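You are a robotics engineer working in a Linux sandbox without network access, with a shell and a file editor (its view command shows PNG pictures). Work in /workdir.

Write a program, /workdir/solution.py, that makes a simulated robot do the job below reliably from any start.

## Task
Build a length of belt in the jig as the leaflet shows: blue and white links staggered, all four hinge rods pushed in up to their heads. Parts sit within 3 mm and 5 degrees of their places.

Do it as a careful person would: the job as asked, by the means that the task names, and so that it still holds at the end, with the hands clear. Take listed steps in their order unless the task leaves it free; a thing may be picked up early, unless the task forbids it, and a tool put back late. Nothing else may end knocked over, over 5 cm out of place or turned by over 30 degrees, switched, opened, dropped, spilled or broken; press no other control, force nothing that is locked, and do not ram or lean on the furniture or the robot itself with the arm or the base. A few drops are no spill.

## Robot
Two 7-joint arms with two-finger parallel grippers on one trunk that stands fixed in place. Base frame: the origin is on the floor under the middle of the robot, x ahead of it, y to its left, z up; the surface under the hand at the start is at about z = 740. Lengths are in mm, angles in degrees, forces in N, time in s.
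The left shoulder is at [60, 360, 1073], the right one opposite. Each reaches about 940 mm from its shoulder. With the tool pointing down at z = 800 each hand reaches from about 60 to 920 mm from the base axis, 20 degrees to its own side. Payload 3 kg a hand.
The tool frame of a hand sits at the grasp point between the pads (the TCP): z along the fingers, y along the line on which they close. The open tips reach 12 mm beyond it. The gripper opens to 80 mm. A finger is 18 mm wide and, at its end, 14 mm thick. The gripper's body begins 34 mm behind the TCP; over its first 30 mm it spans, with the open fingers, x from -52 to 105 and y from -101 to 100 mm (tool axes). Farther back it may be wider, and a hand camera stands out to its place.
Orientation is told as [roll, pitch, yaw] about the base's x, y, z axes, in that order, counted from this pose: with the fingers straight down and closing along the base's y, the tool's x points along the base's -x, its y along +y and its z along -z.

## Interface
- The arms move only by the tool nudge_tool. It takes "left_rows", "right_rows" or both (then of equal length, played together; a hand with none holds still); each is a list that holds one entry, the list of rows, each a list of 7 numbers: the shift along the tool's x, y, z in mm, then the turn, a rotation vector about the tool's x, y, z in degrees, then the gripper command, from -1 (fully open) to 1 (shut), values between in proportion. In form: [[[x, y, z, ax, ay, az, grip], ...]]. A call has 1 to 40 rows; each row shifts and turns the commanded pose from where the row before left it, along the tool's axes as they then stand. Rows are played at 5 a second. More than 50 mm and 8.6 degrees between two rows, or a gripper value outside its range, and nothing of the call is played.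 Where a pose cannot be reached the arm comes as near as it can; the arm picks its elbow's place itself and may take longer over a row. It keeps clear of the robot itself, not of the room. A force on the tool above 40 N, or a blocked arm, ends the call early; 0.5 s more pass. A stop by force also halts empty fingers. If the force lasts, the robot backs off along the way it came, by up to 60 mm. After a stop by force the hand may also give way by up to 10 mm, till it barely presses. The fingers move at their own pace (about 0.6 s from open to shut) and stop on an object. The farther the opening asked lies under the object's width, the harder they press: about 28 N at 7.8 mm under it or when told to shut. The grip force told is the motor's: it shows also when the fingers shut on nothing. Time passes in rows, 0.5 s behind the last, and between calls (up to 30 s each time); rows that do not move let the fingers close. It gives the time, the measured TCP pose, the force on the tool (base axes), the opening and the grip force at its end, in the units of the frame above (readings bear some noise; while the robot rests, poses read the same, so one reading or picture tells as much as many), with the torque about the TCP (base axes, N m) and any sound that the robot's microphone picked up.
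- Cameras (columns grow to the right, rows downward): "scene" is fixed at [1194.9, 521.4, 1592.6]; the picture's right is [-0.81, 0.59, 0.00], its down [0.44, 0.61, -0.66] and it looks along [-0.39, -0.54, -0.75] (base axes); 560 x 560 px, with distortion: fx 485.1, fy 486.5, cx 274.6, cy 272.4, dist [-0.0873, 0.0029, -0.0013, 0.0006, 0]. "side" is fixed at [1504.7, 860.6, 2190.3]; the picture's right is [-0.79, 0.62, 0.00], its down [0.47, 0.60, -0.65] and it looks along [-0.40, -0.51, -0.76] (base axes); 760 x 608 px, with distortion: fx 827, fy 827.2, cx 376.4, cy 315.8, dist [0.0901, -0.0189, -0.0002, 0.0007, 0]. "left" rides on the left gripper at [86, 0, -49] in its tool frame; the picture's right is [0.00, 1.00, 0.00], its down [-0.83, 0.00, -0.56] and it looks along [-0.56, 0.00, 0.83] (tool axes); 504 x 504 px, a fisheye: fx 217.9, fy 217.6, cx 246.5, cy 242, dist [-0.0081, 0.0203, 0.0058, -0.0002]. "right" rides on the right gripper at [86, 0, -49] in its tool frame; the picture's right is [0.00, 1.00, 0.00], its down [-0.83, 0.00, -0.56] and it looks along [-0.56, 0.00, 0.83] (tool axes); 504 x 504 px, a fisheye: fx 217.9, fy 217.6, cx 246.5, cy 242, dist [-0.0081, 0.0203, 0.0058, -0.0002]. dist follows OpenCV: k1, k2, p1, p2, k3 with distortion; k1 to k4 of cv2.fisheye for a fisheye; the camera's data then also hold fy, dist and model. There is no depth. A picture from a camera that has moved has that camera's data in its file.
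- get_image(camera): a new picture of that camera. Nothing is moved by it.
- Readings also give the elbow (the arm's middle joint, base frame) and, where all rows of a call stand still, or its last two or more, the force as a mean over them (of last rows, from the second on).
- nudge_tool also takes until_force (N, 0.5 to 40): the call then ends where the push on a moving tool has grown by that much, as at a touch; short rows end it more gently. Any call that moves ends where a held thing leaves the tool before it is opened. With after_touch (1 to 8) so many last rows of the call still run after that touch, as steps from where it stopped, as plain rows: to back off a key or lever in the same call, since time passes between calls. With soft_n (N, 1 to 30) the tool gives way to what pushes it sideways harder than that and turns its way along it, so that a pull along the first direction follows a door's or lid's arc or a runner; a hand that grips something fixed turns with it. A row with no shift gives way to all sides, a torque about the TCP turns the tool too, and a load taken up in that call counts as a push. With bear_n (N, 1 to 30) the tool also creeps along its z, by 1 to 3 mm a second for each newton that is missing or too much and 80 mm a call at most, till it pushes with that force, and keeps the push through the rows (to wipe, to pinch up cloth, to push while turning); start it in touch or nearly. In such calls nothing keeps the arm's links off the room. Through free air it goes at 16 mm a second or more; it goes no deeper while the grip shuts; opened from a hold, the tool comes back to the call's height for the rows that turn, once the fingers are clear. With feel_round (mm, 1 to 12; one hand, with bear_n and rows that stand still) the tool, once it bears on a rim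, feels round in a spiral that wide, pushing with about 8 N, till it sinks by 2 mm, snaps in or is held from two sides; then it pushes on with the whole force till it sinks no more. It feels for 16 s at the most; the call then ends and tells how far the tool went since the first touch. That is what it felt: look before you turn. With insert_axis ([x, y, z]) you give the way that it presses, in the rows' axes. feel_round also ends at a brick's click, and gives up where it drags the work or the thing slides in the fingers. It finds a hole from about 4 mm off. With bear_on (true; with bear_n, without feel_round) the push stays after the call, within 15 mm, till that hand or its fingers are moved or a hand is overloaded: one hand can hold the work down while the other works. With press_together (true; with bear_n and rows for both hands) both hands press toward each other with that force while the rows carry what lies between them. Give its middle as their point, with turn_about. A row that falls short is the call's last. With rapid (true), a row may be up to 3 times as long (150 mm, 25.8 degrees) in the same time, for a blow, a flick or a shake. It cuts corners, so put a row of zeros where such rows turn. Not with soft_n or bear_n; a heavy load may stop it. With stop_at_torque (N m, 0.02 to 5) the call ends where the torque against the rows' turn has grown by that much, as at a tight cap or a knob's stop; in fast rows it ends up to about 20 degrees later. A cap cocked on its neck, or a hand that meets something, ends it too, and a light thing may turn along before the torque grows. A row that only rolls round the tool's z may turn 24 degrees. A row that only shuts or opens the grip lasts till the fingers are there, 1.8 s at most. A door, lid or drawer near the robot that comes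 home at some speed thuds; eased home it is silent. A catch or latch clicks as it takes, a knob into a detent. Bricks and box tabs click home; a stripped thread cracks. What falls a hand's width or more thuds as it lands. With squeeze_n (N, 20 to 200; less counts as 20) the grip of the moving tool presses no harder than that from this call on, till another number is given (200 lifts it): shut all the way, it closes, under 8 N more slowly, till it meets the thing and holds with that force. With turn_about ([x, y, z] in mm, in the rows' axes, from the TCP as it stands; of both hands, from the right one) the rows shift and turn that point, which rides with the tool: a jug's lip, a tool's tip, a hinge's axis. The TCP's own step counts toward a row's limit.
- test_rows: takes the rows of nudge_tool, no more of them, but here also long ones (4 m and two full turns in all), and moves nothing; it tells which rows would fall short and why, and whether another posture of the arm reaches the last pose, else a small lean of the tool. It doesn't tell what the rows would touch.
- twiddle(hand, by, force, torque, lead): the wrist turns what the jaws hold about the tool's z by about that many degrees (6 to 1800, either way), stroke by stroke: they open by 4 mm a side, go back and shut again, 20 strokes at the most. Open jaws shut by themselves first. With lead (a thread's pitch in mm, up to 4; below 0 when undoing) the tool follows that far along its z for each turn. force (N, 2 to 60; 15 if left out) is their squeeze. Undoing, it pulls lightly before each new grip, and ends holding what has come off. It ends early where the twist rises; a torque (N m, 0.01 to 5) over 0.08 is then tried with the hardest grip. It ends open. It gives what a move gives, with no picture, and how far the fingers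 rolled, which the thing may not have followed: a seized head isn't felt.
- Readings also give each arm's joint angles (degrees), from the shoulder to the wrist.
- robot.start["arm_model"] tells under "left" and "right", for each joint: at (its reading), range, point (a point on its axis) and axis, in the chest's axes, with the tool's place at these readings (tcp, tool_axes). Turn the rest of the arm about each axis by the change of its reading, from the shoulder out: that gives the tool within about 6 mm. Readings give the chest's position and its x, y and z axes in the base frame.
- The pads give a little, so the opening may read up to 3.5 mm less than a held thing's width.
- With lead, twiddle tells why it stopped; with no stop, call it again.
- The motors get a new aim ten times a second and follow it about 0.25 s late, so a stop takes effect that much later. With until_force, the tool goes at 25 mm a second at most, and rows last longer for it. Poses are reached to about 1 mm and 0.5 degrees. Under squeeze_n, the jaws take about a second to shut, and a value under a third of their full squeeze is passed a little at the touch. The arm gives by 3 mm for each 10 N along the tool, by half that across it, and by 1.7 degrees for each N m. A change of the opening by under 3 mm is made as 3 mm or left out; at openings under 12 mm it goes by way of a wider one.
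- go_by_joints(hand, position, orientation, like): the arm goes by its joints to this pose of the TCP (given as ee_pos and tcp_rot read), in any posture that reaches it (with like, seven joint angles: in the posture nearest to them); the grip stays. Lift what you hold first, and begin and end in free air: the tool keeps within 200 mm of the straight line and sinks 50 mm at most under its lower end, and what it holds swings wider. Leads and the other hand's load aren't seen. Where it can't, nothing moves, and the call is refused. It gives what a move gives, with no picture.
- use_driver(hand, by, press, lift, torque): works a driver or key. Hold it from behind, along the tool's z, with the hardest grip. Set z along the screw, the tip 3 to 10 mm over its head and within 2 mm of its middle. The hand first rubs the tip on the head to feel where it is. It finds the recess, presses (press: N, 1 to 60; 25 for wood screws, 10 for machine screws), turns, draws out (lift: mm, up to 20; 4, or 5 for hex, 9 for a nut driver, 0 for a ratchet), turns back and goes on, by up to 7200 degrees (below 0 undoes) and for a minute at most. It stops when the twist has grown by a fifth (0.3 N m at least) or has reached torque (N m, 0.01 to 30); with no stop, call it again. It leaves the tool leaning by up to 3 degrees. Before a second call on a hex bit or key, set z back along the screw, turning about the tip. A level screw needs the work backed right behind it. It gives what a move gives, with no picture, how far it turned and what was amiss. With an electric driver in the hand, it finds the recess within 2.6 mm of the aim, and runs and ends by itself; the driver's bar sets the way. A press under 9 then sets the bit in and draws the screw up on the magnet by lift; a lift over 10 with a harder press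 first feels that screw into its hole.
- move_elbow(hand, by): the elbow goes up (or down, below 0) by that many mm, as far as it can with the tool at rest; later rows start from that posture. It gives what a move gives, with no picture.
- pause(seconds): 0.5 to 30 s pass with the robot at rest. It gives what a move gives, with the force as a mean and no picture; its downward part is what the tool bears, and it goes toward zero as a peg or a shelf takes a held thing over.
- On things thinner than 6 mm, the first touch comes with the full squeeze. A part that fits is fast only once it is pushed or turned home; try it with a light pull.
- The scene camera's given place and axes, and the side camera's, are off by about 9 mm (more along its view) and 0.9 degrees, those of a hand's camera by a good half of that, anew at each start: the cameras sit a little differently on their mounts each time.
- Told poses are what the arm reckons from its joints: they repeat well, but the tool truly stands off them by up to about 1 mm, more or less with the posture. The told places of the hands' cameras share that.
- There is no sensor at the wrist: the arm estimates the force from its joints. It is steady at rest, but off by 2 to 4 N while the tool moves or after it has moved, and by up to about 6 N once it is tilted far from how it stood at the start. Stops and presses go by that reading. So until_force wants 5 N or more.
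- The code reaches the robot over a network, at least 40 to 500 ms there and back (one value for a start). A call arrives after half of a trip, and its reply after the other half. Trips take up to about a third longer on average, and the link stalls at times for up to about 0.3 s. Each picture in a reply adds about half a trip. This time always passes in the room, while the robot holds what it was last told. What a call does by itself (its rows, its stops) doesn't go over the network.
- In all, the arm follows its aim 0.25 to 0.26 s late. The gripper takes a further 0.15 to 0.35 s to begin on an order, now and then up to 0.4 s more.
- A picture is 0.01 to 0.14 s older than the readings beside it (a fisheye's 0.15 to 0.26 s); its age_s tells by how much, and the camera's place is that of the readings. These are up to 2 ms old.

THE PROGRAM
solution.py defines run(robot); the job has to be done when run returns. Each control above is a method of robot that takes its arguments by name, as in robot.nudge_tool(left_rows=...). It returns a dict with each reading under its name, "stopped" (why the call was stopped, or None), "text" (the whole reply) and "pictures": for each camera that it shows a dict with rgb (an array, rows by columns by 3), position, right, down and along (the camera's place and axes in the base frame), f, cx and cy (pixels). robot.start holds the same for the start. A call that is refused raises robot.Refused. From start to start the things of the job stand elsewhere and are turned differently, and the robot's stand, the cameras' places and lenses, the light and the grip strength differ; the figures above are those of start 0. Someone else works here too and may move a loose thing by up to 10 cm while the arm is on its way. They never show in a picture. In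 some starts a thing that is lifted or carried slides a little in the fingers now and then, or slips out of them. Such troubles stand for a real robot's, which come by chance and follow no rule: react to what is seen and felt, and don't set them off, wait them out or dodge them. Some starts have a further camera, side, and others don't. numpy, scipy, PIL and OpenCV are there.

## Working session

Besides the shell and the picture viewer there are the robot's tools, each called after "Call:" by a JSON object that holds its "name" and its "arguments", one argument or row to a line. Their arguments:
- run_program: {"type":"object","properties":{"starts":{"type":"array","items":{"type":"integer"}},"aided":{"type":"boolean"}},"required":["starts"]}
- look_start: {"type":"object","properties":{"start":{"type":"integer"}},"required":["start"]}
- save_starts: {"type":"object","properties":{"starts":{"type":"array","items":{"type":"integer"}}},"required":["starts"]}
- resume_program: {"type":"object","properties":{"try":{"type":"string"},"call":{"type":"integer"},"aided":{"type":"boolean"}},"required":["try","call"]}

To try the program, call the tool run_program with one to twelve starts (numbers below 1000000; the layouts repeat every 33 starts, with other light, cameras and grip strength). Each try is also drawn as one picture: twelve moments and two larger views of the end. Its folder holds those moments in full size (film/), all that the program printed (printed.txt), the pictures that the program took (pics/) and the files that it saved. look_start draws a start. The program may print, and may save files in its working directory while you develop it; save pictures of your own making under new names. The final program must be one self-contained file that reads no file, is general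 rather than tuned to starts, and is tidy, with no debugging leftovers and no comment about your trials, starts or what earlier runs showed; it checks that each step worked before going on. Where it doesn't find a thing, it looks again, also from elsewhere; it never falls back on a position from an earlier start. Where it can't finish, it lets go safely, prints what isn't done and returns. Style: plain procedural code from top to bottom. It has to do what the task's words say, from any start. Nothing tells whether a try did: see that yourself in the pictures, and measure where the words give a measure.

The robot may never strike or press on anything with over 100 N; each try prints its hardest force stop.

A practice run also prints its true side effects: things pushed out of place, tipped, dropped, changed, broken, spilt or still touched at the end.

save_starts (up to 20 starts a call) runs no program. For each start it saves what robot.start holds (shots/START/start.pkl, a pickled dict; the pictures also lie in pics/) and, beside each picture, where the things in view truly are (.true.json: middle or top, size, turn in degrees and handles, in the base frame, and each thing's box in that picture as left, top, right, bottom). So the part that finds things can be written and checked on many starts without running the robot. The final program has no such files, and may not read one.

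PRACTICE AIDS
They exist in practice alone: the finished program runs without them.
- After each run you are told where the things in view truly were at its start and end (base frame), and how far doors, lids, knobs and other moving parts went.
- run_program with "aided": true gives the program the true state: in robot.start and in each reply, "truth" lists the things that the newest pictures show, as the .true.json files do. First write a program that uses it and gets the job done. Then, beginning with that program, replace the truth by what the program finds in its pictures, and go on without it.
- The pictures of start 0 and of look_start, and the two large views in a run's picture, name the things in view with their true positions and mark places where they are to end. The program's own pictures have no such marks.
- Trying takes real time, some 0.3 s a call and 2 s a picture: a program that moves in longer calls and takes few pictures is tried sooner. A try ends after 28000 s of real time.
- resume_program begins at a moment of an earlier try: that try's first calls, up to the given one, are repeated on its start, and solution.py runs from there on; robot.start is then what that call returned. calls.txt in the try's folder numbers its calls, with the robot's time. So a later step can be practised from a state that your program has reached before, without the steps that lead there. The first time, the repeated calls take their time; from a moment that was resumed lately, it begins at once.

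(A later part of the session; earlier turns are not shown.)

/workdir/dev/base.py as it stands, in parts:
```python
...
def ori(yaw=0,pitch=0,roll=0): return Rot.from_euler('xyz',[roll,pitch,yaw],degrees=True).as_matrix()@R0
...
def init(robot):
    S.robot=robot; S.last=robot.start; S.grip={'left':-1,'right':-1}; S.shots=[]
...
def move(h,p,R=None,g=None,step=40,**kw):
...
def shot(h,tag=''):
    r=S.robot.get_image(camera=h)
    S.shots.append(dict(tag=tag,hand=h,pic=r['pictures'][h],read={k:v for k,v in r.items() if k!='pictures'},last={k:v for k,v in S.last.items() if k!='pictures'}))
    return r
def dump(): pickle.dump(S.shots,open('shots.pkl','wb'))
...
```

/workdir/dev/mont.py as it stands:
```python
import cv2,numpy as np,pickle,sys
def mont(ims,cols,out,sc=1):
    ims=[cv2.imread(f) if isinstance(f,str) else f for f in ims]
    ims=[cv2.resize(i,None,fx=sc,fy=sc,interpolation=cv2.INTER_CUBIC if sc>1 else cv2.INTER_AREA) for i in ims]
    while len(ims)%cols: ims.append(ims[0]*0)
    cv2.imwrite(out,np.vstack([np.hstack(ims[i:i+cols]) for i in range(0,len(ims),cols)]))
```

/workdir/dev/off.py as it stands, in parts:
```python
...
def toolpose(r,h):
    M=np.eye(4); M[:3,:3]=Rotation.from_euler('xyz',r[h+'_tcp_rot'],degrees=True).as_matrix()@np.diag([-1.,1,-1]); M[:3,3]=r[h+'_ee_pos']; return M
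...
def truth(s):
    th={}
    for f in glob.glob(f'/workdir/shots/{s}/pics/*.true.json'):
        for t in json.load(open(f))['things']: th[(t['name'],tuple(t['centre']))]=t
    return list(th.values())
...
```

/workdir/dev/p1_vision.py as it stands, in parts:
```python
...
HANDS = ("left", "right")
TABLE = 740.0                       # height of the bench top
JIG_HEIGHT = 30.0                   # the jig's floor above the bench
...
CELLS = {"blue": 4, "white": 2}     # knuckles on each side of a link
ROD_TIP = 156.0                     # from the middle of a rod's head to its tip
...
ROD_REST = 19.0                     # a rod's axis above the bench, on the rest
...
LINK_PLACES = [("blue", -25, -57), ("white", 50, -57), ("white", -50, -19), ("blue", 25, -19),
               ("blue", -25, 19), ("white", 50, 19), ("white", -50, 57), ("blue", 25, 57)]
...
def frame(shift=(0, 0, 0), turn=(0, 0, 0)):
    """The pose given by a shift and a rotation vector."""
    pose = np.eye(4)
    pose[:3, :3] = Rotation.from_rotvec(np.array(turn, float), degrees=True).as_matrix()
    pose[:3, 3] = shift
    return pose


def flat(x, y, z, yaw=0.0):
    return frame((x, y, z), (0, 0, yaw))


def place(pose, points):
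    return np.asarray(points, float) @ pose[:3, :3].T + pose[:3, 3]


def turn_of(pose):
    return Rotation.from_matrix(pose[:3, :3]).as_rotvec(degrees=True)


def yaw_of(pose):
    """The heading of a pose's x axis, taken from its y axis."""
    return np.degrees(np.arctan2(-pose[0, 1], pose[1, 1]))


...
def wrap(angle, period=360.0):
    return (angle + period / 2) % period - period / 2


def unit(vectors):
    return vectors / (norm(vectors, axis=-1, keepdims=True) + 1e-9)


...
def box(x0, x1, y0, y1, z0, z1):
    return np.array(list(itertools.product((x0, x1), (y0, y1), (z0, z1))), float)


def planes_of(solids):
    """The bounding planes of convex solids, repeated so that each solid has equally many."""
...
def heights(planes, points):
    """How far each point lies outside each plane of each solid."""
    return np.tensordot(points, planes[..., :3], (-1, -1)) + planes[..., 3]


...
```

View /workdir/v/a.png

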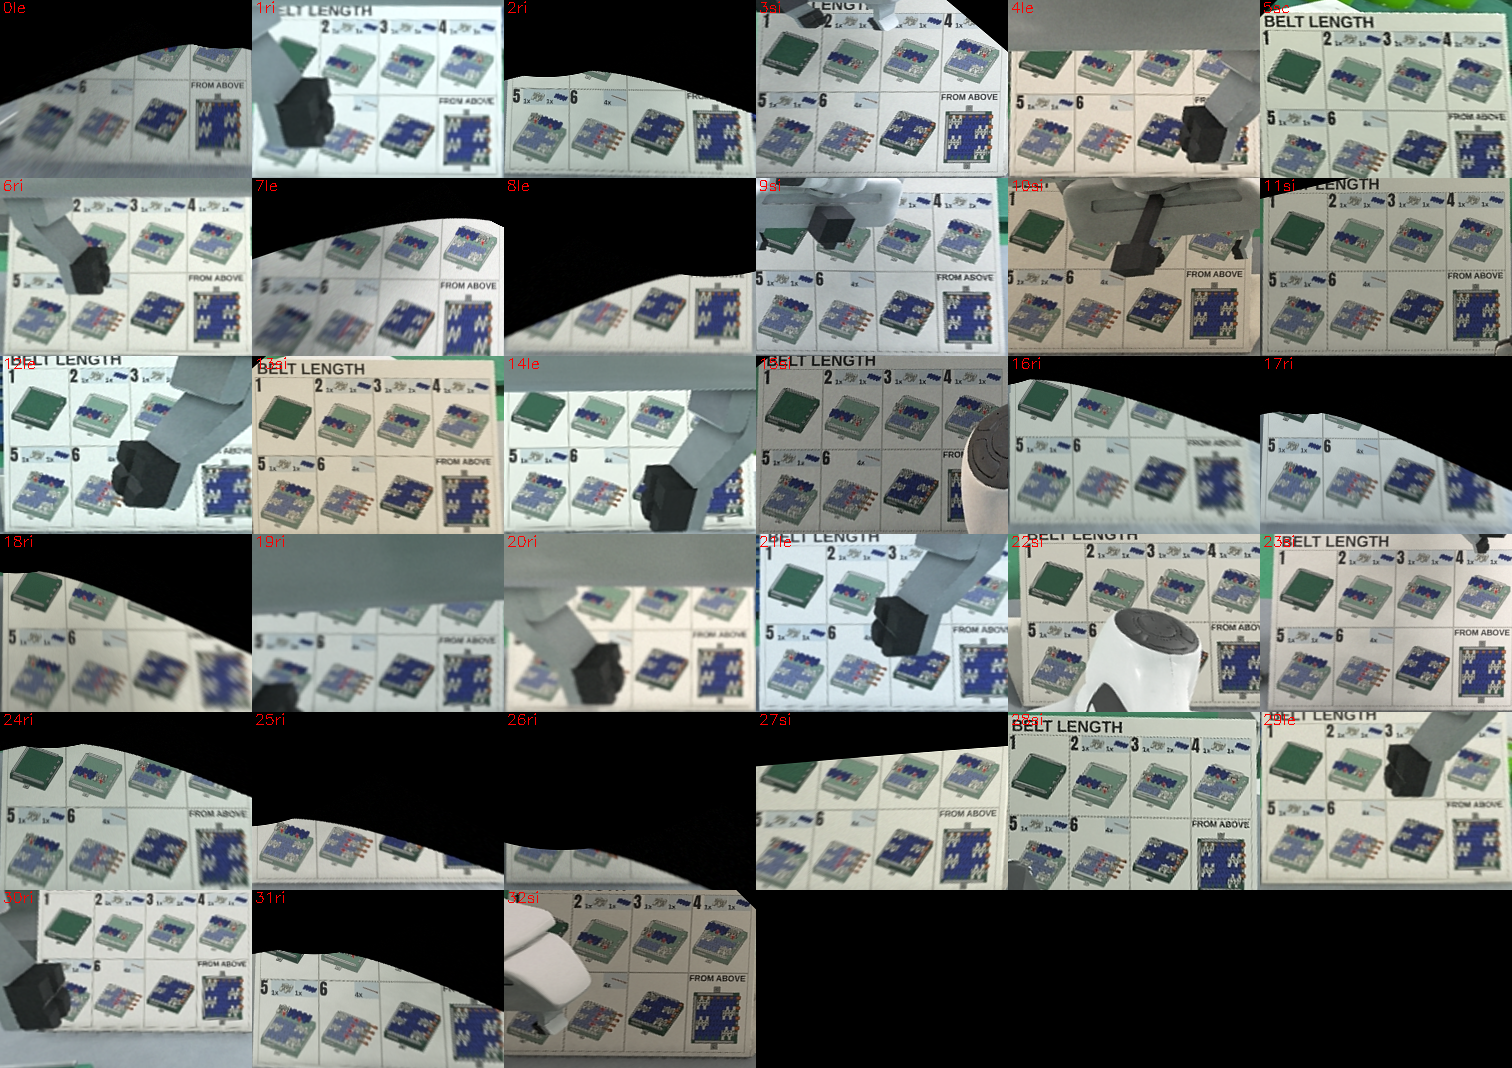

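```bash
cd /workdir/dev
cat > t_far.py <<'E'
from off import *
L=pickle.load(open('layouts.pkl','rb'))
S={'left':np.array([60,360.]),'right':np.array([60,-360.])}
for s in range(33):
    T=truth(s); jig,leaf=L[s]
    n=sum('link' in t['name'] for t in T); out=[]
    for t in T:
        if 'link' not in t['name']: continue
        c=np.array(t['centre'][:2]); h=min(S,key=lambda h:norm(c-S[h])); d=c-S[h]
        a=wrap(t['yaw']-np.degrees(np.arctan2(d[1],d[0])),180)
        if norm(d)>795: out.append(f"{t['name'][0]}{norm(d):.0f}/{a:.0f}")
    rest=[t for t in T if t['name']=='rod rest']
    r=''
    rods=[t for t in T if t['name']=='hinge rod']
    if rods:
        hand='left' if yaw_of(jig)>0 else 'right'; ds=[]
        for t in rods:
            u=np.array([np.cos(np.radians(t['yaw'])),np.sin(np.radians(t['yaw']))]); c=np.array(t['centre'][:2])
            ds.append(round(norm(c+74*u-S[hand])))
        r=f"rods {len(rods)} yaw-jig {wrap(rods[0]['yaw']-yaw_of(jig)):.0f} d {min(ds)}-{max(ds)} in jig {np.round(place(inv(jig),rest[0]['centre'])[:2]) if rest else ''}"
    print(s,'A' if yaw_of(jig)>0 else 'B',n,np.round(jig[:2,3]),' '.join(out),'|',r)
E
python3 t_far.py; python3 - <<'E'
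import pickle,numpy as np
for f in ['005_start4','006_start33']:
  for s in pickle.load(open(f'/workdir/runs/{f}/shots.pkl','rb')):
    h=s['hand'];r=s['last']; print(h,r[h+'_ee_pos'],r[h+'_tcp_rot'],r[h+'_joint angles'],r[h+'_elbow'])
E
```

```text
0 A 8 [655. -31.] s853/77 s816/36 | rods 4 yaw-jig 39 d 568-651 in jig [371. -64.]
1 B 8 [645.  33.] s810/-65 | rods 4 yaw-jig 8 d 628-729 in jig [317.  83.]
2 A 8 [658. -33.] s816/17 | rods 4 yaw-jig 9 d 558-660 in jig [349. -17.]
3 A 8 [650.  21.] l812/-10 s816/-12 | rods 4 yaw-jig -25 d 727-818 in jig 
4 B 8 [590.  79.]  | rods 4 yaw-jig -10 d 437-537 in jig [357. -28.]
5 B 8 [639.  29.]  | rods 4 yaw-jig -14 d 415-514 in jig [ 283. -101.]
6 B 8 [640.  28.]  | rods 4 yaw-jig 5 d 562-664 in jig [327.  26.]
7 A 8 [666. -19.] l814/65 s886/55 | rods 4 yaw-jig 27 d 546-639 in jig [333. -20.]
8 A 8 [719.  18.]  | rods 4 yaw-jig 24 d 664-763 in jig [375. -69.]
9 A 8 [668.  73.] l863/26 | rods 4 yaw-jig -28 d 690-771 in jig [351. -76.]
10 B 8 [633.  18.] s823/2 | rods 4 yaw-jig 36 d 465-542 in jig [ 344. -125.]
11 B 8 [588. -23.]  | rods 4 yaw-jig -26 d 368-464 in jig [315. -81.]
12 B 8 [631.  20.]  | rods 4 yaw-jig -22 d 399-495 in jig [329. -94.]
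13 B 8 [694. -24.]  | rods 4 yaw-jig -9 d 562-664 in jig [316. -12.]
14 B 8 [637.  33.]  | rods 4 yaw-jig 21 d 412-510 in jig [ 268. -149.]
15 B 8 [587. -21.]  | rods 4 yaw-jig 14 d 352-448 in jig [ 304. -146.]
16 A 8 [702.  22.] s815/65 s875/65 | rods 4 yaw-jig 3 d 712-814 in jig 
17 A 8 [ 653. -133.] l845/62 l844/-77 | rods 4 yaw-jig -12 d 612-714 in jig [341. -46.]
18 A 8 [661. -82.] l833/-52 s796/49 | rods 4 yaw-jig -4 d 703-804 in jig [ 205. -131.]
19 B 8 [740. -70.] s831/73 | rods 4 yaw-jig -23 d 444-544 in jig [ 307. -163.]
20 B 8 [630.  31.]  | rods 4 yaw-jig 2 d 581-683 in jig [272.  58.]
21 B 8 [643.  28.]  | rods 4 yaw-jig -18 d 527-621 in jig [288.  16.]
22 B 8 [635.  31.] s862/-33 | rods 4 yaw-jig -6 d 551-653 in jig [347.  32.]
23 A 8 [ 663. -128.] s840/18 | rods 4 yaw-jig -27 d 595-687 in jig [383.   2.]
24 A 8 [667.  21.] l805/49 s841/74 l817/-8 s801/50 | rods 4 yaw-jig 9 d 550-653 in jig [341.  -3.]
25 A 8 [654.  21.] s828/87 | rods 4 yaw-jig 17 d 671-768 in jig 
26 A 8 [656.  25.] s827/80 | rods 4 yaw-jig -10 d 665-761 in jig [361. -90.]
27 B 8 [741. 128.] s795/1 s881/44 | rods 4 yaw-jig 13 d 487-589 in jig [ 349. -165.]
28 B 8 [596. -16.]  | rods 4 yaw-jig 26 d 499-585 in jig [337. -34.]
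29 B 8 [593. 179.]  | rods 4 yaw-jig 6 d 419-519 in jig [360. -82.]
30 B 8 [689. -13.] l864/28 | rods 4 yaw-jig 26 d 467-557 in jig [ 289. -158.]
31 A 8 [ 714. -134.] s835/1 | rods 4 yaw-jig 38 d 648-719 in jig [331. -63.]
32 B 8 [590.  75.]  | rods 4 yaw-jig 21 d 412-507 in jig [ 370. -102.]
left [612.5, 279.5, 784.6] [-0.1, -0.2, 62.8] [18.8, 31.0, -9.5, 124.1, 10.9, 25.6, 63.5] [283.8, 298.0, 1302.2]
left [599.3, 252.0, 784.9] [0.2, 0.2, 63.3] [21.5, 30.0, -9.2, 125.6, 11.1, 25.3, 66.8] [278.1, 288.0, 1306.1]
left [628.2, 261.2, 785.0] [0.1, 0.1, 17.9] [10.8, 32.5, -0.8, 120.2, 0.8, 27.5, 27.2] [295.1, 316.0, 1294.9]
left [598.4, 252.1, 785.0] [0.0, -0.1, 17.8] [12.2, 29.4, -0.8, 126.2, 0.7, 24.3, 28.7] [282.0, 313.0, 1307.9]
left [625.6, 237.9, 785.0] [-0.2, -0.3, -26.8] [3.4, 33.0, 8.2, 119.9, -9.0, 27.5, -8.6] [299.0, 334.0, 1294.0]
left [599.4, 252.0, 784.9] [0.1, 0.1, -26.8] [2.7, 29.9, 7.7, 125.8, -9.4, 24.9, -8.8] [288.0, 338.0, 1306.1]
left [608.0, 223.5, 785.1] [-0.1, -0.1, -72.2] [-4.2, 32.7, 16.7, 122.2, -19.3, 27.6, -44.9] [298.0, 354.0, 1295.8]
left [598.8, 252.2, 785.1] [-0.1, -0.1, -72.1] [-7.0, 31.0, 16.5, 125.4, -19.3, 25.9, -47.4] [292.0, 365.1, 1303.0]
left [585.3, 225.1, 784.9] [0.2, 0.2, -116.8] [-12.9, 32.1, 24.6, 126.3, -29.6, 26.9, -81.7] [292.8, 378.0, 1301.1]
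left [599.0, 251.3, 785.0] [-0.1, -0.1, -116.9] [-15.8, 33.0, 24.8, 124.5, -28.8, 28.2, -85.7] [295.1, 391.0, 1296.9]
left [694.6, 230.6, 784.8] [-0.2, 0.0, -114.2] [-10.8, 44.6, 23.7, 102.2, -26.7, 39.1, -86.2] [337.0, 379.1, 1244.9]
left [707.0, 258.3, 784.9] [0.0, 0.3, -114.1] [-12.6, 45.4, 23.2, 100.5, -26.6, 39.6, -88.8] [338.8, 388.9, 1241.0]
left [718.1, 229.6, 785.1] [-0.2, 0.0, -69.0] [-2.7, 45.8, 15.3, 96.7, -16.9, 40.0, -47.8] [343.0, 351.0, 1236.0]
left [706.8, 258.4, 784.8] [-0.1, -0.1, -69.0] [-5.3, 43.4, 15.2, 101.2, -16.9, 37.7, -49.6] [336.0, 364.0, 1247.9]
left [734.4, 245.8, 785.1] [-0.1, -0.2, -23.8] [3.8, 46.4, 6.6, 93.7, -7.2, 40.1, -10.0] [343.9, 332.0, 1232.0]
left [706.7, 258.0, 784.9] [0.3, 0.1, -24.2] [3.1, 42.3, 6.3, 101.6, -7.7, 36.6, -10.4] [332.0, 335.9, 1252.3]
left [735.0, 268.9, 785.3] [-0.1, 0.2, 20.9] [9.5, 45.8, -2.1, 94.3, 2.6, 40.0, 27.0] [341.1, 316.1, 1233.9]
left [707.1, 258.1, 784.6] [-0.1, -0.3, 21.4] [11.2, 42.0, -2.3, 101.8, 2.5, 35.8, 28.8] [328.0, 310.1, 1253.2]
left [719.7, 284.9, 785.5] [0.4, 0.0, 65.5] [16.6, 44.1, -11.0, 98.7, 12.1, 38.8, 64.7] [330.9, 295.0, 1244.0]
left [707.4, 258.2, 784.8] [-0.3, -0.1, 66.0] [19.1, 42.7, -10.8, 101.6, 12.3, 36.5, 67.3] [323.9, 285.0, 1249.8]
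left [599.3, 69.8, 859.9] [0.0, 0.0, 0.1] [24.6, 27.7, 3.8, 113.6, -2.9, 38.8, 30.3] [258.0, 263.8, 1315.1]
left [540.4, 70.4, 799.8] [0.0, 0.0, 0.1] [27.1, 28.8, 3.7, 124.1, -4.0, 27.3, 34.0] [257.0, 253.0, 1309.8]
left [620.0, 69.7, 800.0] [0.0, 0.0, 0.1] [24.2, 37.1, 3.3, 108.2, -3.5, 34.8, 29.8] [292.1, 251.0, 1275.0]
left [679.7, 70.1, 800.1] [0.1, 0.0, 0.1] [22.4, 44.5, 3.0, 94.1, -3.3, 41.4, 27.1] [317.1, 249.0, 1241.1]
left [620.1, 90.6, 849.8] [-0.1, 0.1, -45.4] [13.3, 30.8, 12.8, 111.1, -10.2, 39.3, -13.0] [280.1, 289.2, 1302.8]
left [599.9, 69.5, 859.6] [0.2, 0.2, -89.9] [7.5, 29.8, 21.5, 113.0, -16.9, 40.2, -50.4] [277.9, 301.1, 1308.8]
left [600.0, 19.8, 800.4] [-0.2, 0.0, -89.8] [13.7, 40.1, 19.3, 105.7, -20.1, 37.7, -44.9] [309.0, 271.1, 1265.0]
left [600.5, 90.2, 799.5] [0.0, -0.4, -90.0] [7.0, 35.7, 19.2, 114.1, -19.9, 33.1, -50.4] [303.1, 302.9, 1283.8]
left [600.4, 69.8, 860.9] [0.0, -0.1, 44.7] [33.0, 27.7, -4.9, 113.4, 3.4, 39.0, 70.8] [248.1, 245.8, 1314.1]
left [599.3, 69.9, 860.4] [0.0, 0.0, 90.3] [40.7, 28.3, -12.8, 113.5, 9.6, 39.2, 112.2] [239.2, 230.0, 1312.9]
left [599.9, 29.9, 799.8] [0.0, 0.1, 89.8] [46.7, 38.7, -15.7, 107.4, 16.8, 36.1, 110.5] [254.0, 186.0, 1269.9]
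left [599.9, 89.5, 800.6] [0.1, -0.2, 89.8] [43.4, 35.1, -16.5, 114.0, 17.1, 33.3, 105.2] [254.9, 207.9, 1286.0]
left [599.7, 149.8, 799.8] [-0.2, 0.2, 90.3] [39.1, 32.2, -16.9, 119.8, 18.1, 30.1, 99.2] [258.2, 229.9, 1297.9]
left [599.8, 252.3, 768.0] [-0.2, 0.0, 63.1] [22.1, 32.5, -9.5, 125.0, 13.1, 23.1, 65.2] [286.0, 283.0, 1296.1]
left [599.8, 252.2, 768.0] [-0.2, 0.0, 63.1] [22.1, 32.5, -9.4, 125.1, 13.1, 23.1, 65.2] [286.0, 283.0, 1296.1]
left [598.5, 252.0, 800.2] [-0.2, 0.0, 63.1] [23.4, 27.9, -11.0, 126.5, 11.7, 26.3, 66.2] [267.0, 287.9, 1315.0]
left [598.6, 251.9, 768.5] [-0.2, 0.0, 63.1] [22.2, 32.4, -9.5, 125.3, 13.2, 23.0, 65.1] [285.0, 282.8, 1296.1]
left [706.4, 258.4, 768.1] [0.1, 0.0, 65.8] [19.1, 44.8, -10.7, 100.7, 13.0, 35.8, 66.7] [330.0, 283.0, 1240.0]
left [706.4, 258.4, 768.0] [0.1, 0.0, 65.8] [19.1, 44.8, -10.7, 100.7, 13.0, 35.8, 66.7] [330.0, 283.0, 1240.0]
left [707.5, 257.7, 800.3] [0.1, 0.0, 65.8] [19.8, 41.2, -11.6, 101.6, 12.2, 38.6, 67.2] [318.9, 284.9, 1257.8]
left [707.8, 257.5, 779.9] [0.4, 0.0, 65.8] [19.5, 43.6, -11.1, 100.7, 12.6, 37.3, 67.1] [326.0, 283.0, 1246.1]
right [559.5, -280.1, 850.5] [-0.1, 0.1, -10.1] [5.7, 15.3, 3.2, 136.3, -1.8, 28.5, 20.5] [222.0, -338.7, 1355.9]
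right [560.5, -330.0, 789.7] [-0.1, 0.0, -10.1] [1.7, 23.9, 1.5, 135.8, -1.9, 20.3, 15.0] [263.0, -352.1, 1328.1]
right [559.9, -239.8, 790.6] [0.0, 0.1, -9.7] [10.8, 25.1, 2.4, 133.4, -2.6, 21.6, 25.1] [264.0, -318.0, 1323.9]
right [559.3, -300.0, 809.0] [0.0, -0.3, 35.0] [-5.5, 21.5, 10.9, 136.2, -10.0, 22.7, -21.1] [252.0, -363.0, 1337.0]
right [560.1, -330.3, 790.5] [-0.1, -0.1, 79.7] [-16.9, 25.1, 17.4, 135.5, -20.1, 21.5, -61.9] [263.8, -396.1, 1326.0]
right [559.3, -260.0, 789.0] [-0.1, 0.1, 80.1] [-9.2, 26.4, 17.8, 133.6, -21.0, 22.5, -53.7] [272.2, -369.1, 1320.9]
right [560.8, -280.2, 809.4] [-0.2, 0.0, -55.0] [17.4, 21.7, -7.4, 135.2, 6.7, 23.6, 59.3] [247.1, -313.0, 1337.0]
right [560.1, -279.7, 810.2] [-0.2, 0.1, -99.7] [26.6, 22.3, -15.6, 135.1, 14.9, 24.2, 98.2] [242.8, -293.1, 1335.1]
left [519.8, 330.2, 1059.4] [0.0, 0.0, 0.0] [10.1, -14.1, -6.1, 136.0, -1.7, 58.0, 5.1] [64.1, 368.1, 1399.1]
right [520.0, -330.2, 1060.3] [0.0, 0.0, 0.0] [3.6, -14.1, 0.1, 135.9, 0.1, 58.2, 3.6] [63.0, -360.0, 1399.9]
left [740.3, 189.4, 1060.7] [0.0, 0.0, 0.0] [14.9, 28.5, -1.1, 80.1, 0.6, 71.4, 13.8] [276.0, 304.2, 1311.0]
right [739.5, -190.1, 1060.6] [0.0, 0.0, 0.0] [10.2, 28.3, 5.0, 80.4, -2.5, 71.3, 15.4] [278.0, -314.1, 1311.9]
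```

```bash
cd /workdir/dev; rm -f ../v/*.png; cat > t_grip.py <<'E'
from off import *
ims=[]
for s,k in [(0,'scene'),(9,'side'),(10,'side'),(32,'side'),(15,'side'),(22,'scene')]:
    d=pickle.load(open(f'/workdir/shots/{s}/start.pkl','rb')); p=d['pictures'][k]
    E=np.eye(4); E[:3,:3]=np.array([p['right'],p['down'],p['along']]).T; E[:3,3]=p['position']
    h=min(HANDS,key=lambda h:norm(np.array(d[h+'_ee_pos'])-p['position']))
    q=place(inv(E),np.array(d[h+'_ee_pos'])+[0,0,90]); u=int(p['cx']+p['f']*q[0]/q[2]); v=int(p['cy']+p['f']*q[1]/q[2]); r=int(p['f']*200/q[2])
    im=cv2.copyMakeBorder(p['rgb'][...,::-1].copy(),300,300,300,300,0)[v+300-r:v+300+r,u+300-r:u+300+r]
    ims.append(cv2.resize(im,(400,400),interpolation=cv2.INTER_CUBIC)); print(s,k,h,np.round(p['position']),d[h+'_ee_pos'])
mont(ims,3,'../v/a.png')
E
python3 t_grip.py
```

```text
0 scene left [1195.  521. 1593.] [496.5, 142.7, 1023.7]
9 side right [ 991. -567. 1506.] [515.9, -147.7, 1044.8]
10 side right [  49. -642. 1478.] [578.6, -332.5, 1083.4]
32 side right [  192. -1016.  1561.] [610.7, -243.6, 1059.7]
15 side right [ 250. -170. 1781.] [482.9, -178.6, 1097.7]
22 scene left [1301.   22. 1546.] [491.8, 238.5, 1038.1]
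```

View /workdir/v/a.png

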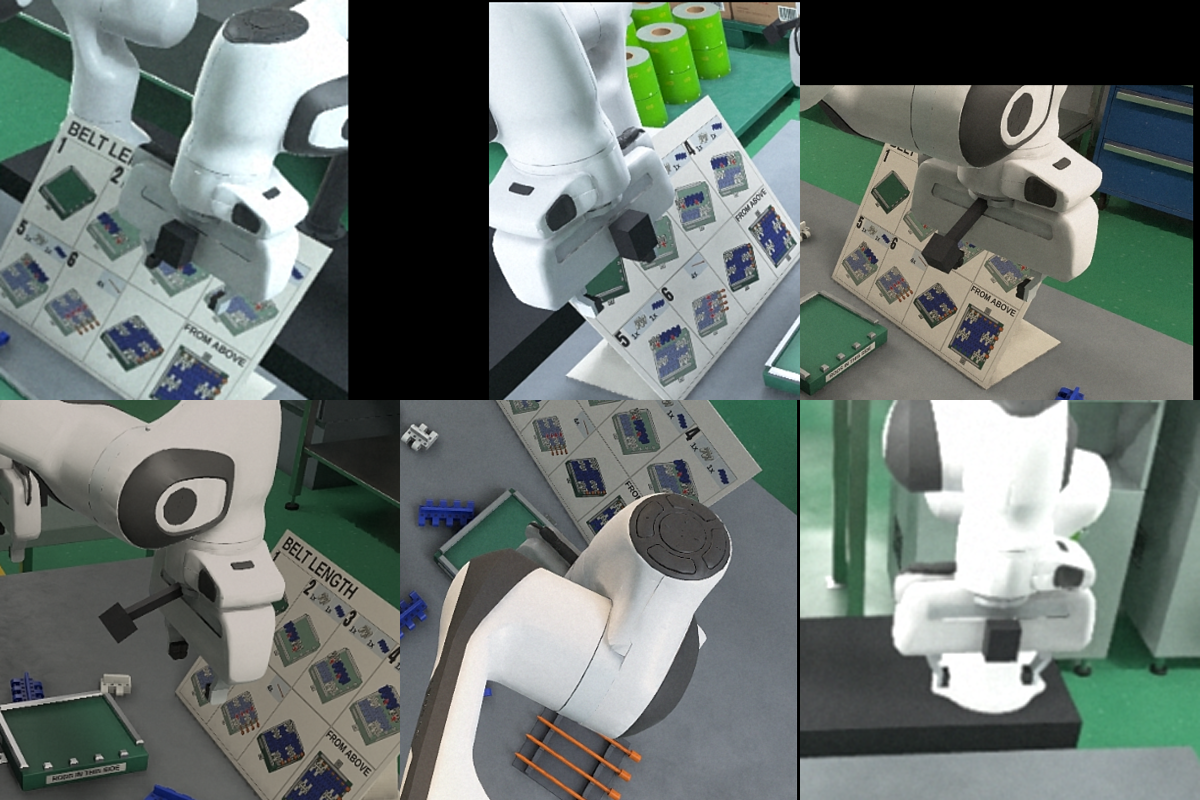

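```bash
cd /workdir/dev; cat > p2_arm.py <<'E'


# ---------------------------------------------------------------- reach and clearance

SIDE = {"left": 1, "right": -1}
DOWN = np.diag([-1.0, 1, -1, 1])
UPPER_ARM, FOREARM, WRIST_OFFSET, HAND_LENGTH = 326.6, 392.8, 88.0, 207.0
MARGIN = 5.0                        # kept between the hand and what it passes


def tool_at(x, y, z, yaw, pitch=0.0, roll=0.0):
    """A pose of the tool; a pitch above zero raises the camera, the roll is about the level x axis."""
    return flat(x, y, z, yaw) @ frame(turn=(roll, 0, 0)) @ frame(turn=(0, pitch, 0)) @ DOWN


def raised(pose, height):
    return frame((0, 0, height)) @ pose


def shoulder_of(hand):
    return np.array([60.0, 360.0 * SIDE[hand], 1073.0])


def dot(a, b):
    return (a * b).sum(-1, keepdims=True)


def posture(hand, tools):
    """For poses of the tool: the wrist, the elbow, the wrist's crosswise axis, its bend and its twist."""
    shoulder, axis = shoulder_of(hand), tools[:, :3, 2]
    hub = tools[:, :3, 3] - HAND_LENGTH * axis
    outward = unit(hub - shoulder - dot(hub - shoulder, axis) * axis)
    wrist = hub - WRIST_OFFSET * outward
    span, along = norm(wrist - shoulder, axis=1, keepdims=True), unit(wrist - shoulder)
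    ahead = np.minimum((UPPER_ARM ** 2 - FOREARM ** 2 + span ** 2) / (2 * span), UPPER_ARM)
    elbow = shoulder + ahead * along + np.sqrt(UPPER_ARM ** 2 - ahead ** 2) * unit((0, 0, 1) - along[:, 2:] * along)
    crosswise = np.cross(outward, axis)
    bend = np.degrees(np.arccos(dot(unit(wrist - elbow), axis))) - 12
    twist = np.degrees(np.arctan2(-dot(tools[:, :3, 0], crosswise), -dot(tools[:, :3, 0], outward)))
    return wrist, elbow, crosswise, bend[:, 0], wrap(SIDE[hand] * twist[:, 0] + 42) - 42


def strain(hand, tools):
    """How awkward the worst of these poses is for the arm: 0 is easy, infinite is out of reach."""
    wrist, _, _, bend, twist = posture(hand, np.array(tools))
    span, wound = norm(wrist - shoulder_of(hand), axis=1).max(), abs(twist + 42).max()
    if span > 713 or wound > 164:
        return np.inf
    return max(span - 685, 0) ** 2 / 15 + max(wound - 140, 0) + 1.5 * max(22 - bend.min(), 0)


def edge_points(corners, step=17):
    """Points on the lines between all the corners."""
    lines = [np.linspace(a, b, 2 + int(norm(a - b) / step)) for a, b in itertools.combinations(corners, 2)
             if np.count_nonzero(a - b) == 1]
    return np.unique(np.round(np.vstack(lines)), axis=0)


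HAND_POINTS = np.vstack([edge_points(box(-18, 18, -101, 101, -34, -34)), edge_points(box(-32, 32, -103, 103, -75, -75), 35),
                         box(-30, 30, -100, 100, -140, -100), box(-52, -52, -17, 17, -75, -34),
                         box(70, 105, -17, 17, -68, -34)])
BOUNDS = {"blue": box(-50, 50, -26, 26, 0, 28), "white": box(-25, 25, -26, 26, 0, 28),
          "rod": box(-ROD_TIP, 8, -6, 6, -6, 6), "jig": box(-88, 88, -96, 96, -JIG_HEIGHT, 9),
          "rest": box(-150, -8, -22, 22, -ROD_REST, 2),
          "leaflet": np.array([(x, y, z) for x in (-213, 213) for y, z in ((-3, 0), (135, 269), (197, 0))], float)}


def solids_of(things):
    """The things' outer bounds, as planes in the base frame."""
    return planes_of([place(pose, BOUNDS[kind]) for kind, pose in things])


def lift_needed(hand, tools, solids, carried=()):
    """How far each pose must rise for the arm, the hand and the carried points to clear the bench and the solids."""
    tools = np.array(tools)
    wrist, elbow, crosswise, _, _ = posture(hand, tools)
    own = np.vstack([HAND_POINTS, *carried])
    balls = [(tools[:, :3, 3] - back * tools[:, :3, 2], 48) for back in (150, 200, 250)]
    balls += [(wrist + side * crosswise, 58) for side in (-65, 0, 65)]
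    balls += [(wrist + t * (elbow - wrist) + (1 - t) * side * crosswise, 50)
              for t in (0.2, 0.4, 0.6, 0.8, 1) for side in (-70, 0, 70)]
    points = np.concatenate([own @ tools[:, :3, :3].transpose(0, 2, 1) + tools[:, None, :3, 3],
                             np.stack([middle for middle, _ in balls], 1)], 1)
    room = MARGIN + np.concatenate([np.zeros(len(own)), [radius for _, radius in balls]])
    lifts = (room[:, None, None] - heights(solids, points)) / np.maximum(solids[..., 2], 1e-6)
    lifts = np.where(solids[..., 2] < -0.1, np.inf, lifts).min(-1).max(-1)
    return np.maximum(lifts, TABLE + room - points[..., 2]).max(1)


def finger_points(opening):
    return np.vstack([box(-9, 9, side * opening / 2, side * (opening / 2 + 14), 12, 12) for side in (-1, 1)])


def coordinates(hand, tool):
    """A tool's pose as its place, its yaw wound the way the wrist is, and its lean."""
    heading = np.degrees(np.arctan2(*(tool[:3, 3] - shoulder_of(hand))[1::-1]))
    wound = heading + SIDE[hand] * posture(hand, tool[None])[4][0]
    yaw = wound + wrap(yaw_of(tool) - wound)
    return np.array([*tool[:3, 3], yaw, *turn_of(flat(0, 0, 0, -yaw) @ tool @ DOWN)])


def poses_between(stations, step):
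    """Poses from station to station, in steps that one row can make."""
    lines = [np.linspace(a, b, 2 + int(max(norm(b[:3] - a[:3]) / step, (abs(b[3] - a[3]) + norm(b[4:] - a[4:])) / 8)))[1:]
             for a, b in zip(stations, stations[1:])]
    line = np.vstack([stations[:1], *lines])
    turns = Rotation.from_rotvec(line[:, 3:4] * (0, 0, 1), degrees=True) * Rotation.from_rotvec(line[:, 4:], degrees=True)
    poses = np.tile(np.eye(4), (len(line), 1, 1))
    poses[:, :3, :3], poses[:, :3, 3] = turns.as_matrix(), line[:, :3]
    return poses @ DOWN


def route(hand, start, goal, solids, carried):
    """A way from pose to pose that rises just enough over what lies under it, and goes round what is tall."""
    a, b = coordinates(hand, start), coordinates(hand, goal)
    turning_places = [a[:3], b[:3]] + [(x, SIDE[hand] * y, min(a[2], b[2]))
                                       for x in range(400, 801, 80) for y in range(-100, 501, 100)]
    ways = [[a, b]] + [[a, np.r_[spot, a[3:]], np.r_[spot, b[3:]], b] for spot in turning_places]
    ways += [[a, np.r_[spot, (a[3:] + b[3:]) / 2], b] for spot in turning_places[2:]]
    best = (np.inf, None)
    for stations in ways:
        poses = poses_between(np.array(stations), 24)
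        if 4 * len(poses) >= best[0]:
            continue
        for repeat in range(2):
            lifts = np.maximum(lift_needed(hand, poses, solids, carried), 0)
            apart = np.maximum(abs(np.arange(len(poses)) - np.arange(len(poses))[:, None]) - 1, 0)
            poses[:, 2, 3] += np.maximum((lifts - 14 * apart).max(1), 0)
        extra = max(poses[:, 2, 3].max() - max(a[2], b[2], TABLE + 105), 0)
        cost = 4 * len(poses) + 2 * extra + min(strain(hand, poses), 1000)
        best = min(best, (cost, poses), key=lambda entry: entry[0])
        if extra == 0 and cost < 1000:
            break
    return best[1]
E
cat > t_ik.py <<'E'
from off import *
exec(open('p2_arm.py').read())
for f in ['005_start4','006_start33']:
  for s in pickle.load(open(f'/workdir/runs/{f}/shots.pkl','rb'))[::4]:
    h=s['hand'];r=s['last']; T=toolpose(r,h); w,e,c,b,t=posture(h,T[None]); print(h,np.round(e[0]-r[h+'_elbow']),np.round(b),np.round(t),r[h+'_joint angles'][5:],np.round(coordinates(h,T)[3]))
print(len(HAND_POINTS))
E
python3 t_ik.py
```

```text
left [ 5. 28.  1.] [25.] [71.] [25.6, 63.5] 63.0
left [ -4. -24.   1.] [27.] [-15.] [27.5, -8.6] -27.0
left [-16. -74.   9.] [23.] [-102.] [26.9, -81.7] -117.0
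left [ -9. -45.   5.] [39.] [-58.] [40.0, -47.8] -69.0
left [0. 6. 0.] [40.] [29.] [40.0, 27.0] 21.0
left [-5. -8. -0.] [39.] [28.] [38.8, 30.3] 0.0
left [-13. -29.   2.] [39.] [-20.] [39.3, -13.0] -45.0
left [ 5. 10.  1.] [39.] [73.] [39.0, 70.8] 45.0
left [18. 46.  5.] [29.] [112.] [30.1, 99.2] 90.0
left [ 7. 31.  2.] [23.] [74.] [23.0, 65.1] 63.0
left [ 6. 34.  2.] [37.] [75.] [37.3, 67.1] 66.0
right [-3. 26.  1.] [22.] [-28.] [22.7, -21.1] 35.0
right [  6. -37.   2.] [24.] [109.] [24.2, 98.2] -100.0
left [-1. -8.  0.] [58.] [4.] [58.0, 5.1] 0.0
70
```

```bash
cd /workdir/dev; python3 - <<'E'
s=open('p2_arm.py').read()
old=s[s.index("    best = (np.inf, None)\n    for stations in ways:"):]
new='''    best = (np.inf, None)
    for stations in sorted(ways, key=lambda way: norm(np.diff(way, axis=0)[:, :3], axis=1).sum()):
        poses = poses_between(np.array(stations), 24)
        if 4 * len(poses) >= best[0]:
            continue
        apart = np.maximum(abs(np.arange(len(poses)) - np.arange(len(poses))[:, None]) - 1, 0)
        for repeat in range(2):
            lifts = lift_needed(hand, poses, solids, carried)
            poses[:, 2, 3] += np.maximum((lifts - 14 * apart).max(1), 0)
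        extra = max(poses[:, 2, 3].max() - max(a[2], b[2], TABLE + 110), 0)
        cost = 4 * len(poses) + 2 * extra + (1000 if strain(hand, poses) == np.inf else 0)
        best = min(best, (cost, poses), key=lambda entry: entry[0])
        if cost == 4 * len(poses):
            break
    return best[1]


# ---------------------------------------------------------------- ways to hold things

HALF_TURN = flat(0, 0, 0, 180)


def effort(hand, tools, solids):
    """The strain of working at these poses and of standing above them; infinite where there is no room."""
    tools = np.array([raised(tool, height) for tool in tools for height in (0, 45)])
    cost = strain(hand, tools)
    return cost if cost < np.inf and lift_needed(hand, tools, solids).max() <= 0 else np.inf


def rib_grip(pitch, offset=0.0, skew=0.0):
    """The tool's pose in a link's frame, with the fingertips astride its rib and just above its body."""
    angle = np.radians(pitch)
    return tool_at(offset, 0, 15.8 + 12 * np.cos(angle) + 9 * abs(np.sin(angle)), skew, pitch)


def plan_direct(link, goal, solids):
    """The easiest way to take a link to its goal in one grip: cost, hand, the link's pose, the grip and the goal."""
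    plans = [(np.inf,)]
    for hand, pitch in itertools.product(HANDS, (0, -8, 10, -15, 18, 26)):
        grip = rib_grip(pitch)
        (taking, start), (laying, end) = (
            min(((effort(hand, [pose @ grip], solids), pose) for pose in (spot, spot @ HALF_TURN)), key=lambda e: e[0])
            for spot in (link, goal))
        way = norm(link[:3, 3] - shoulder_of(hand)) / 50
        plans.append((taking + laying + abs(pitch) + way, hand, start, grip, end))
    return min(plans, key=lambda plan: plan[0])


def plan_fetch(kind, link, goal, jig, things):
    """For a link out of easy reach: a way to set it down on a free spot from which it can be taken to its goal.

    The fingers may come askew to the rib; they turn the link as they shut.
    """
    solids, grips = solids_of(things + [(kind, link)]), []
    far = 12.5 * CELLS[kind] - 14
    for hand, start, pitch, offset, skew in itertools.product(
            HANDS, (link, link @ HALF_TURN), (0, -12, 12, 22, 30, 38, 45), (0, far, -far), (0, 20, -20, 38, -38, 55, -55)):
        cost = effort(hand, [start @ rib_grip(pitch, offset, skew)], solids) + abs(pitch) + 0.6 * abs(skew) + 0.4 * abs(offset)
        if cost < np.inf:
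            grips.append((cost, hand, start, pitch, offset, skew))
    spots = [place(jig, (x, y, -JIG_HEIGHT)) for x in range(-300, 301, 50) for y in range(-200, 101, 50)]
    spots.sort(key=lambda spot: norm(spot - link[:3, 3]))
    others, solids = solids_of(things), solids_of(things)
    spots = [spot for spot in spots if heights(others, spot + (0, 0, 10)).max(-1).min() > 65]
    for cost, hand, start, pitch, offset, skew in sorted(grips, key=lambda entry: entry[0])[:6]:
        for spot, turn in itertools.product(spots, (0, 30, -30, 60, -60)):
            end = flat(*spot, yaw_of(start) + skew + turn)
            if effort(hand, [end @ rib_grip(pitch, offset)], solids) < 45 and plan_direct(end, goal, solids)[0] < 70:
                return cost, hand, start, rib_grip(pitch, offset, skew), end
    return (np.inf,)
'''
s=s.replace(old,new); open('p2_arm.py','w').write(s)
E
cat > t_plan.py <<'E'
from off import *
exec(open('p2_arm.py').read())
L=pickle.load(open('layouts.pkl','rb'))
def scene(s):
    T=truth(s); jig,leaf=L[s]
    t=[t for t in T if 'leaflet' in t['name']]
    if t:
        t=t[0]; yaw=t['yaw']+(180 if abs(wrap(t['yaw']-yaw_of(jig)))>90 else 0); leaf=flat(*t['centre'][:2],740,yaw)@flat(0,-96.5,0)
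    links=[('blue' if 'long' in t['name'] else 'white',flat(*t['centre'][:2],740,t['yaw'])) for t in T if 'link' in t['name']]
    rods=[('rod',flat(*t['centre'],t['yaw'])@flat(74,0,0)) for t in T if t['name']=='hinge rod']
    return jig,leaf,links,rods
def ang(g): return round(-np.degrees(np.arctan2(g[:2,2]@g[:2,0]/norm(g[:2,0])*-1,-g[2,2])))
if __name__=='__main__':
  for s in range(33):
    t0=time.time(); jig,leaf,links,rods=scene(s); fixed=[('jig',jig),('leaflet',leaf)]+rods; out=[]
    for kind,x,y in LINK_PLACES:
        goal=jig@flat(x,y,0); sol=solids_of(fixed+links)
        ps=[(plan_direct(p,goal,sol),i) for i,(k,p) in enumerate(links) if k==kind]
        p,i=min(ps,key=lambda e:e[0][0]); txt=''
        if p[0]>110:
            f=plan_fetch(kind,links[i][1],goal,jig,fixed+links[:i]+links[i+1:])
            if f[0]<np.inf:
                txt=f'F[{f[0]:.0f} {f[1][0]} p{ang(f[3])} o{f[3][0,3]:.0f} s{yaw_of(f[3]):.0f} d{norm(f[4][:3,3]-f[2][:3,3]):.0f}]'; p=plan_direct(f[4],goal,sol)
            else: txt='FAIL'+str(np.round(links[i][1][:2,3]))
        out.append(txt+(f'{p[1][0]}{ang(p[3])}:{p[0]:.0f}' if p[0]<np.inf else 'X'))
        links.pop(i); fixed.append((kind,goal))
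    print(s,' '.join(out),f'{time.time()-t0:.0f}s')
E
python3 t_plan.py
```

```text
0 l0:14 r0:14 r18:28 r0:19 r0:19 l18:38 F[93 r p45 o0 s-38 d91]r-15:53 F[33 l p0 o0 s55 d324]l0:15 1s
1 l0:14 l0:14 l0:15 l0:15 l0:15 r0:17 F[64 l p22 o-11 s-55 d192]l0:15 r0:15 1s
2 r0:14 l0:13 r0:14 r-8:25 l0:36 r0:15 F[29 r p12 o11 s-20 d71]r18:41 F[20 r p0 o0 s-20 d30]r0:17 1s
3 l0:13 r-15:29 r0:14 r18:31 l-15:33 r0:16 r18:36 FAIL[532. -33.]X 1s
4 r0:13 l0:13 l0:14 r0:14 l0:15 r0:15 l-8:19 l10:20 0s
5 l0:15 l0:14 r0:14 l0:15 r0:15 l0:16 l18:28 r0:16 0s
6 l0:13 l0:13 r0:14 l0:14 r0:14 l0:16 l10:22 r-8:22 0s
7 l0:18 r-15:30 r0:15 r-15:29 r-15:53 FAIL[872.  -5.]X F[44 l p0 o0 s-20 d189]l0:18 r26:74 1s
8 r-15:33 r26:101 r0:14 l0:16 r0:14 r0:16 r-8:25 r18:48 0s
9 l0:14 l0:16 r0:14 r0:17 r0:16 r0:16 r-8:27 F[60 r p22 o36 s-38 d124]r26:69 1s
10 r0:14 l0:14 l0:14 l0:15 l0:15 l0:15 l18:37 r-8:24 0s
11 l0:13 r0:14 r0:14 l0:14 l0:15 l0:20 l10:21 r0:15 0s
12 l0:13 r0:13 r0:17 r0:14 l0:15 l0:17 r10:37 l10:23 0s
13 r0:13 l0:13 l0:15 l0:14 l0:15 r0:16 l0:24 r10:24 0s
14 r0:14 l0:14 l0:14 l0:14 r0:15 l0:15 l0:16 r0:16 0s
15 l0:13 l0:13 r0:14 l0:14 r0:19 r0:14 l0:17 r-8:23 0s
16 r-15:29 l0:16 r0:16 l-8:20 r0:17 r26:96 FAIL[876. -43.]X r-8:29 0s
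17 r0:14 r0:13 r0:16 l0:20 F[79 r p22 o36 s-55 d47]r18:47 l0:13 r0:16 F[65 r p30 o0 s55 d50]r-8:27 1s
18 r0:14 r0:14 r0:17 l0:13 r0:19 r10:21 r-15:32 r26:81 0s
19 r0:13 r0:17 l0:15 r0:14 r-15:37 F[0 l p0 o0 s-0 d108]r26:56 F[67 r p45 o0 s-20 d147]r-15:66 F[0 l p0 o0 s-0 d145]r26:57 2s
20 l0:14 l0:15 r0:15 l0:14 r0:14 l0:19 l10:24 F[29 l p0 o0 s-38 d160]l0:15 1s
21 r0:14 l0:13 l0:13 l0:14 l-8:26 l0:14 r0:20 l-8:26 0s
22 l0:14 l0:13 l0:14 l0:15 r0:15 F[65 l p30 o11 s38 d185]l0:15 F[27 r p0 o-11 s-38 d36]r0:13 l0:20 1s
23 r0:13 r0:13 r0:14 r0:15 r0:16 l26:64 F[34 r p30 o11 s-0 d106]r0:18 l0:14 1s
24 r0:14 r-8:27 r10:22 l10:33 l-15:35 l-15:34 F[85 r p45 o11 s-20 d16]r26:45 r-15:38 1s
25 l0:14 r0:19 r0:15 r0:15 r-8:27 r-8:25 F[60 l p22 o0 s-55 d8]l26:44 F[25 r p0 o0 s-38 d64]r0:14 1s
26 l0:13 r-8:21 r0:13 l0:15 r0:16 r-8:25 F[53 l p30 o0 s-38 d22]l18:36 l0:20 1s
27 l0:14 l0:18 l-8:26 l0:15 l0:16 l0:32 FAIL[888.  59.]X l-8:26 0s
28 l0:13 l0:15 l0:16 r0:15 l0:15 l0:16 l0:16 r0:16 0s
29 l0:14 l0:13 l0:15 r0:16 l-8:19 r0:15 l10:20 r-8:25 0s
30 l0:13 r0:13 l0:14 r0:15 l0:15 l0:22 l0:16 F[44 l p22 o36 s-0 d129]l-15:32 1s
31 r0:14 r0:14 r0:15 F[23 r p0 o0 s38 d33]r0:15 F[35 r p12 o0 s-38 d180]r0:13 l-8:19 r26:44 F[30 l p0 o0 s38 d57]l0:16 1s
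32 r0:14 r0:13 r0:15 l0:14 r0:15 l0:15 r0:16 l-8:20 0s
```

```bash
cd /workdir/dev; rm -f ../v/*.png; cat > t_top.py <<'E'
from t_plan import *
def top(s,extra=None):
    jig,leaf,links,rods=scene(s); im=np.full((420,560,3),255,np.uint8)
    P=lambda p:(int(280-p[1]*0.42),int(420-p[0]*0.42))
    for k,p in [('jig',jig),('leaflet',leaf)]+links+rods:
        c=place(p,BOUNDS[k]); h=cv2.convexHull(np.array([P(q) for q in c])); cv2.polylines(im,[h],True,(255,0,0) if k=='blue' else (0,0,0),1)
        if k in CELLS: cv2.line(im,P(place(p,(-20,0,0))),P(place(p,(20,0,0))),(0,0,255),1)
    a,b=place(leaf,[(-210,135,265),(210,135,265)]); cv2.line(im,P(a),P(b),(0,0,255),2)
    print(s,'top corners',np.round(a[:2]),np.round(b[:2]))
    for h in HANDS:
        cv2.circle(im,P(shoulder_of(h)),4,(0,128,0),-1); cv2.circle(im,P(shoulder_of(h)),int(795*.42),(0,200,0),1)
        if extra is not None: cv2.line(im,P(shoulder_of(h)),P(extra),(0,128,0),1)
    cv2.putText(im,str(s),(5,20),0,.7,(0,0,255),2)
    return im
mont([top(3,(532,-33)),top(7,(872,-5)),top(16,(876,-43)),top(27,(888,59))],2,'../v/a.png')
E
python3 t_top.py
```

```text
3 top corners [ 345. -182.] [323. 238.]
7 top corners [ 418. -242.] [295. 160.]
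16 top corners [ 361. -194.] [412. 223.]
27 top corners [1082.  343.] [1097.  -77.]
```

View /workdir/v/a.png

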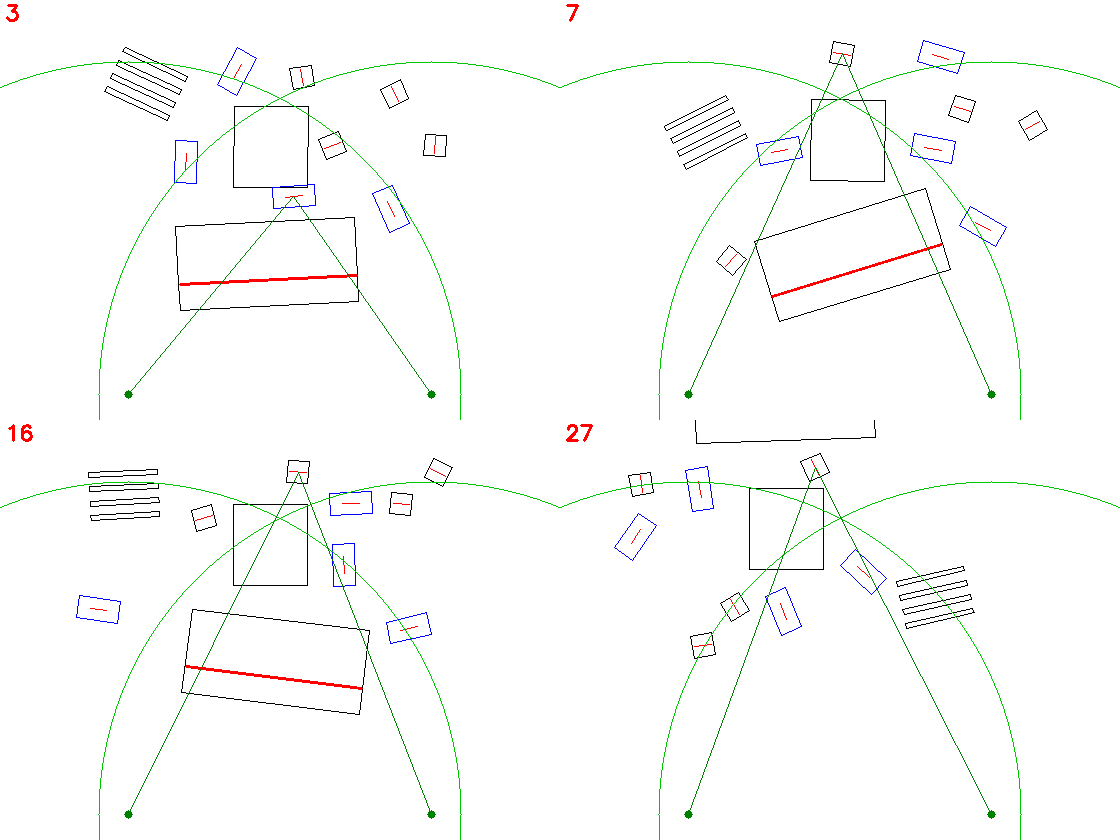

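```bash
cd /workdir; cp dev/base.py solution.py; cat >> solution.py <<'E'
def run(robot):
    init(robot)
    move('left',[520,260,1150],ori(-90))
    move('right',[520,-100,1000],ori(0),g=0.6)
    move('right',[520,95,950],ori(0,0,50))
    move('left',[520,190,1130],ori(-90)); shot('left','prof')
    move('left',[560,190,1130],ori(-90)); shot('left','prof')
    move('left',[450,190,1130],ori(-90)); shot('left','prof')
    move('left',[520,260,1150],ori(-90))
    move('right',[520,0,960],ori(0,0,0))
    move('right',[560,40,1000],ori(0,-40,50)); shot('left','prof')
    move('right',[520,-300,1000],ori(0,0,0))
    r=robot.test_rows(right_rows=[[[-420,0,0,0,0,0,-1]]]); print(r.keys(), r['text'])
    r=robot.test_rows(right_rows=[[[-300,0,0,0,0,0,-1]]]); print(r['text'])
    for x in (800,840,850,855,860,865,870):
        r=move('right',[x,-400,900],ori(0)); print(r['right_joint angles'],r['right_wrist_force'],r['right_elbow']); 
    print(r['text'])
    dump()
E
```

```text
(no output)
```

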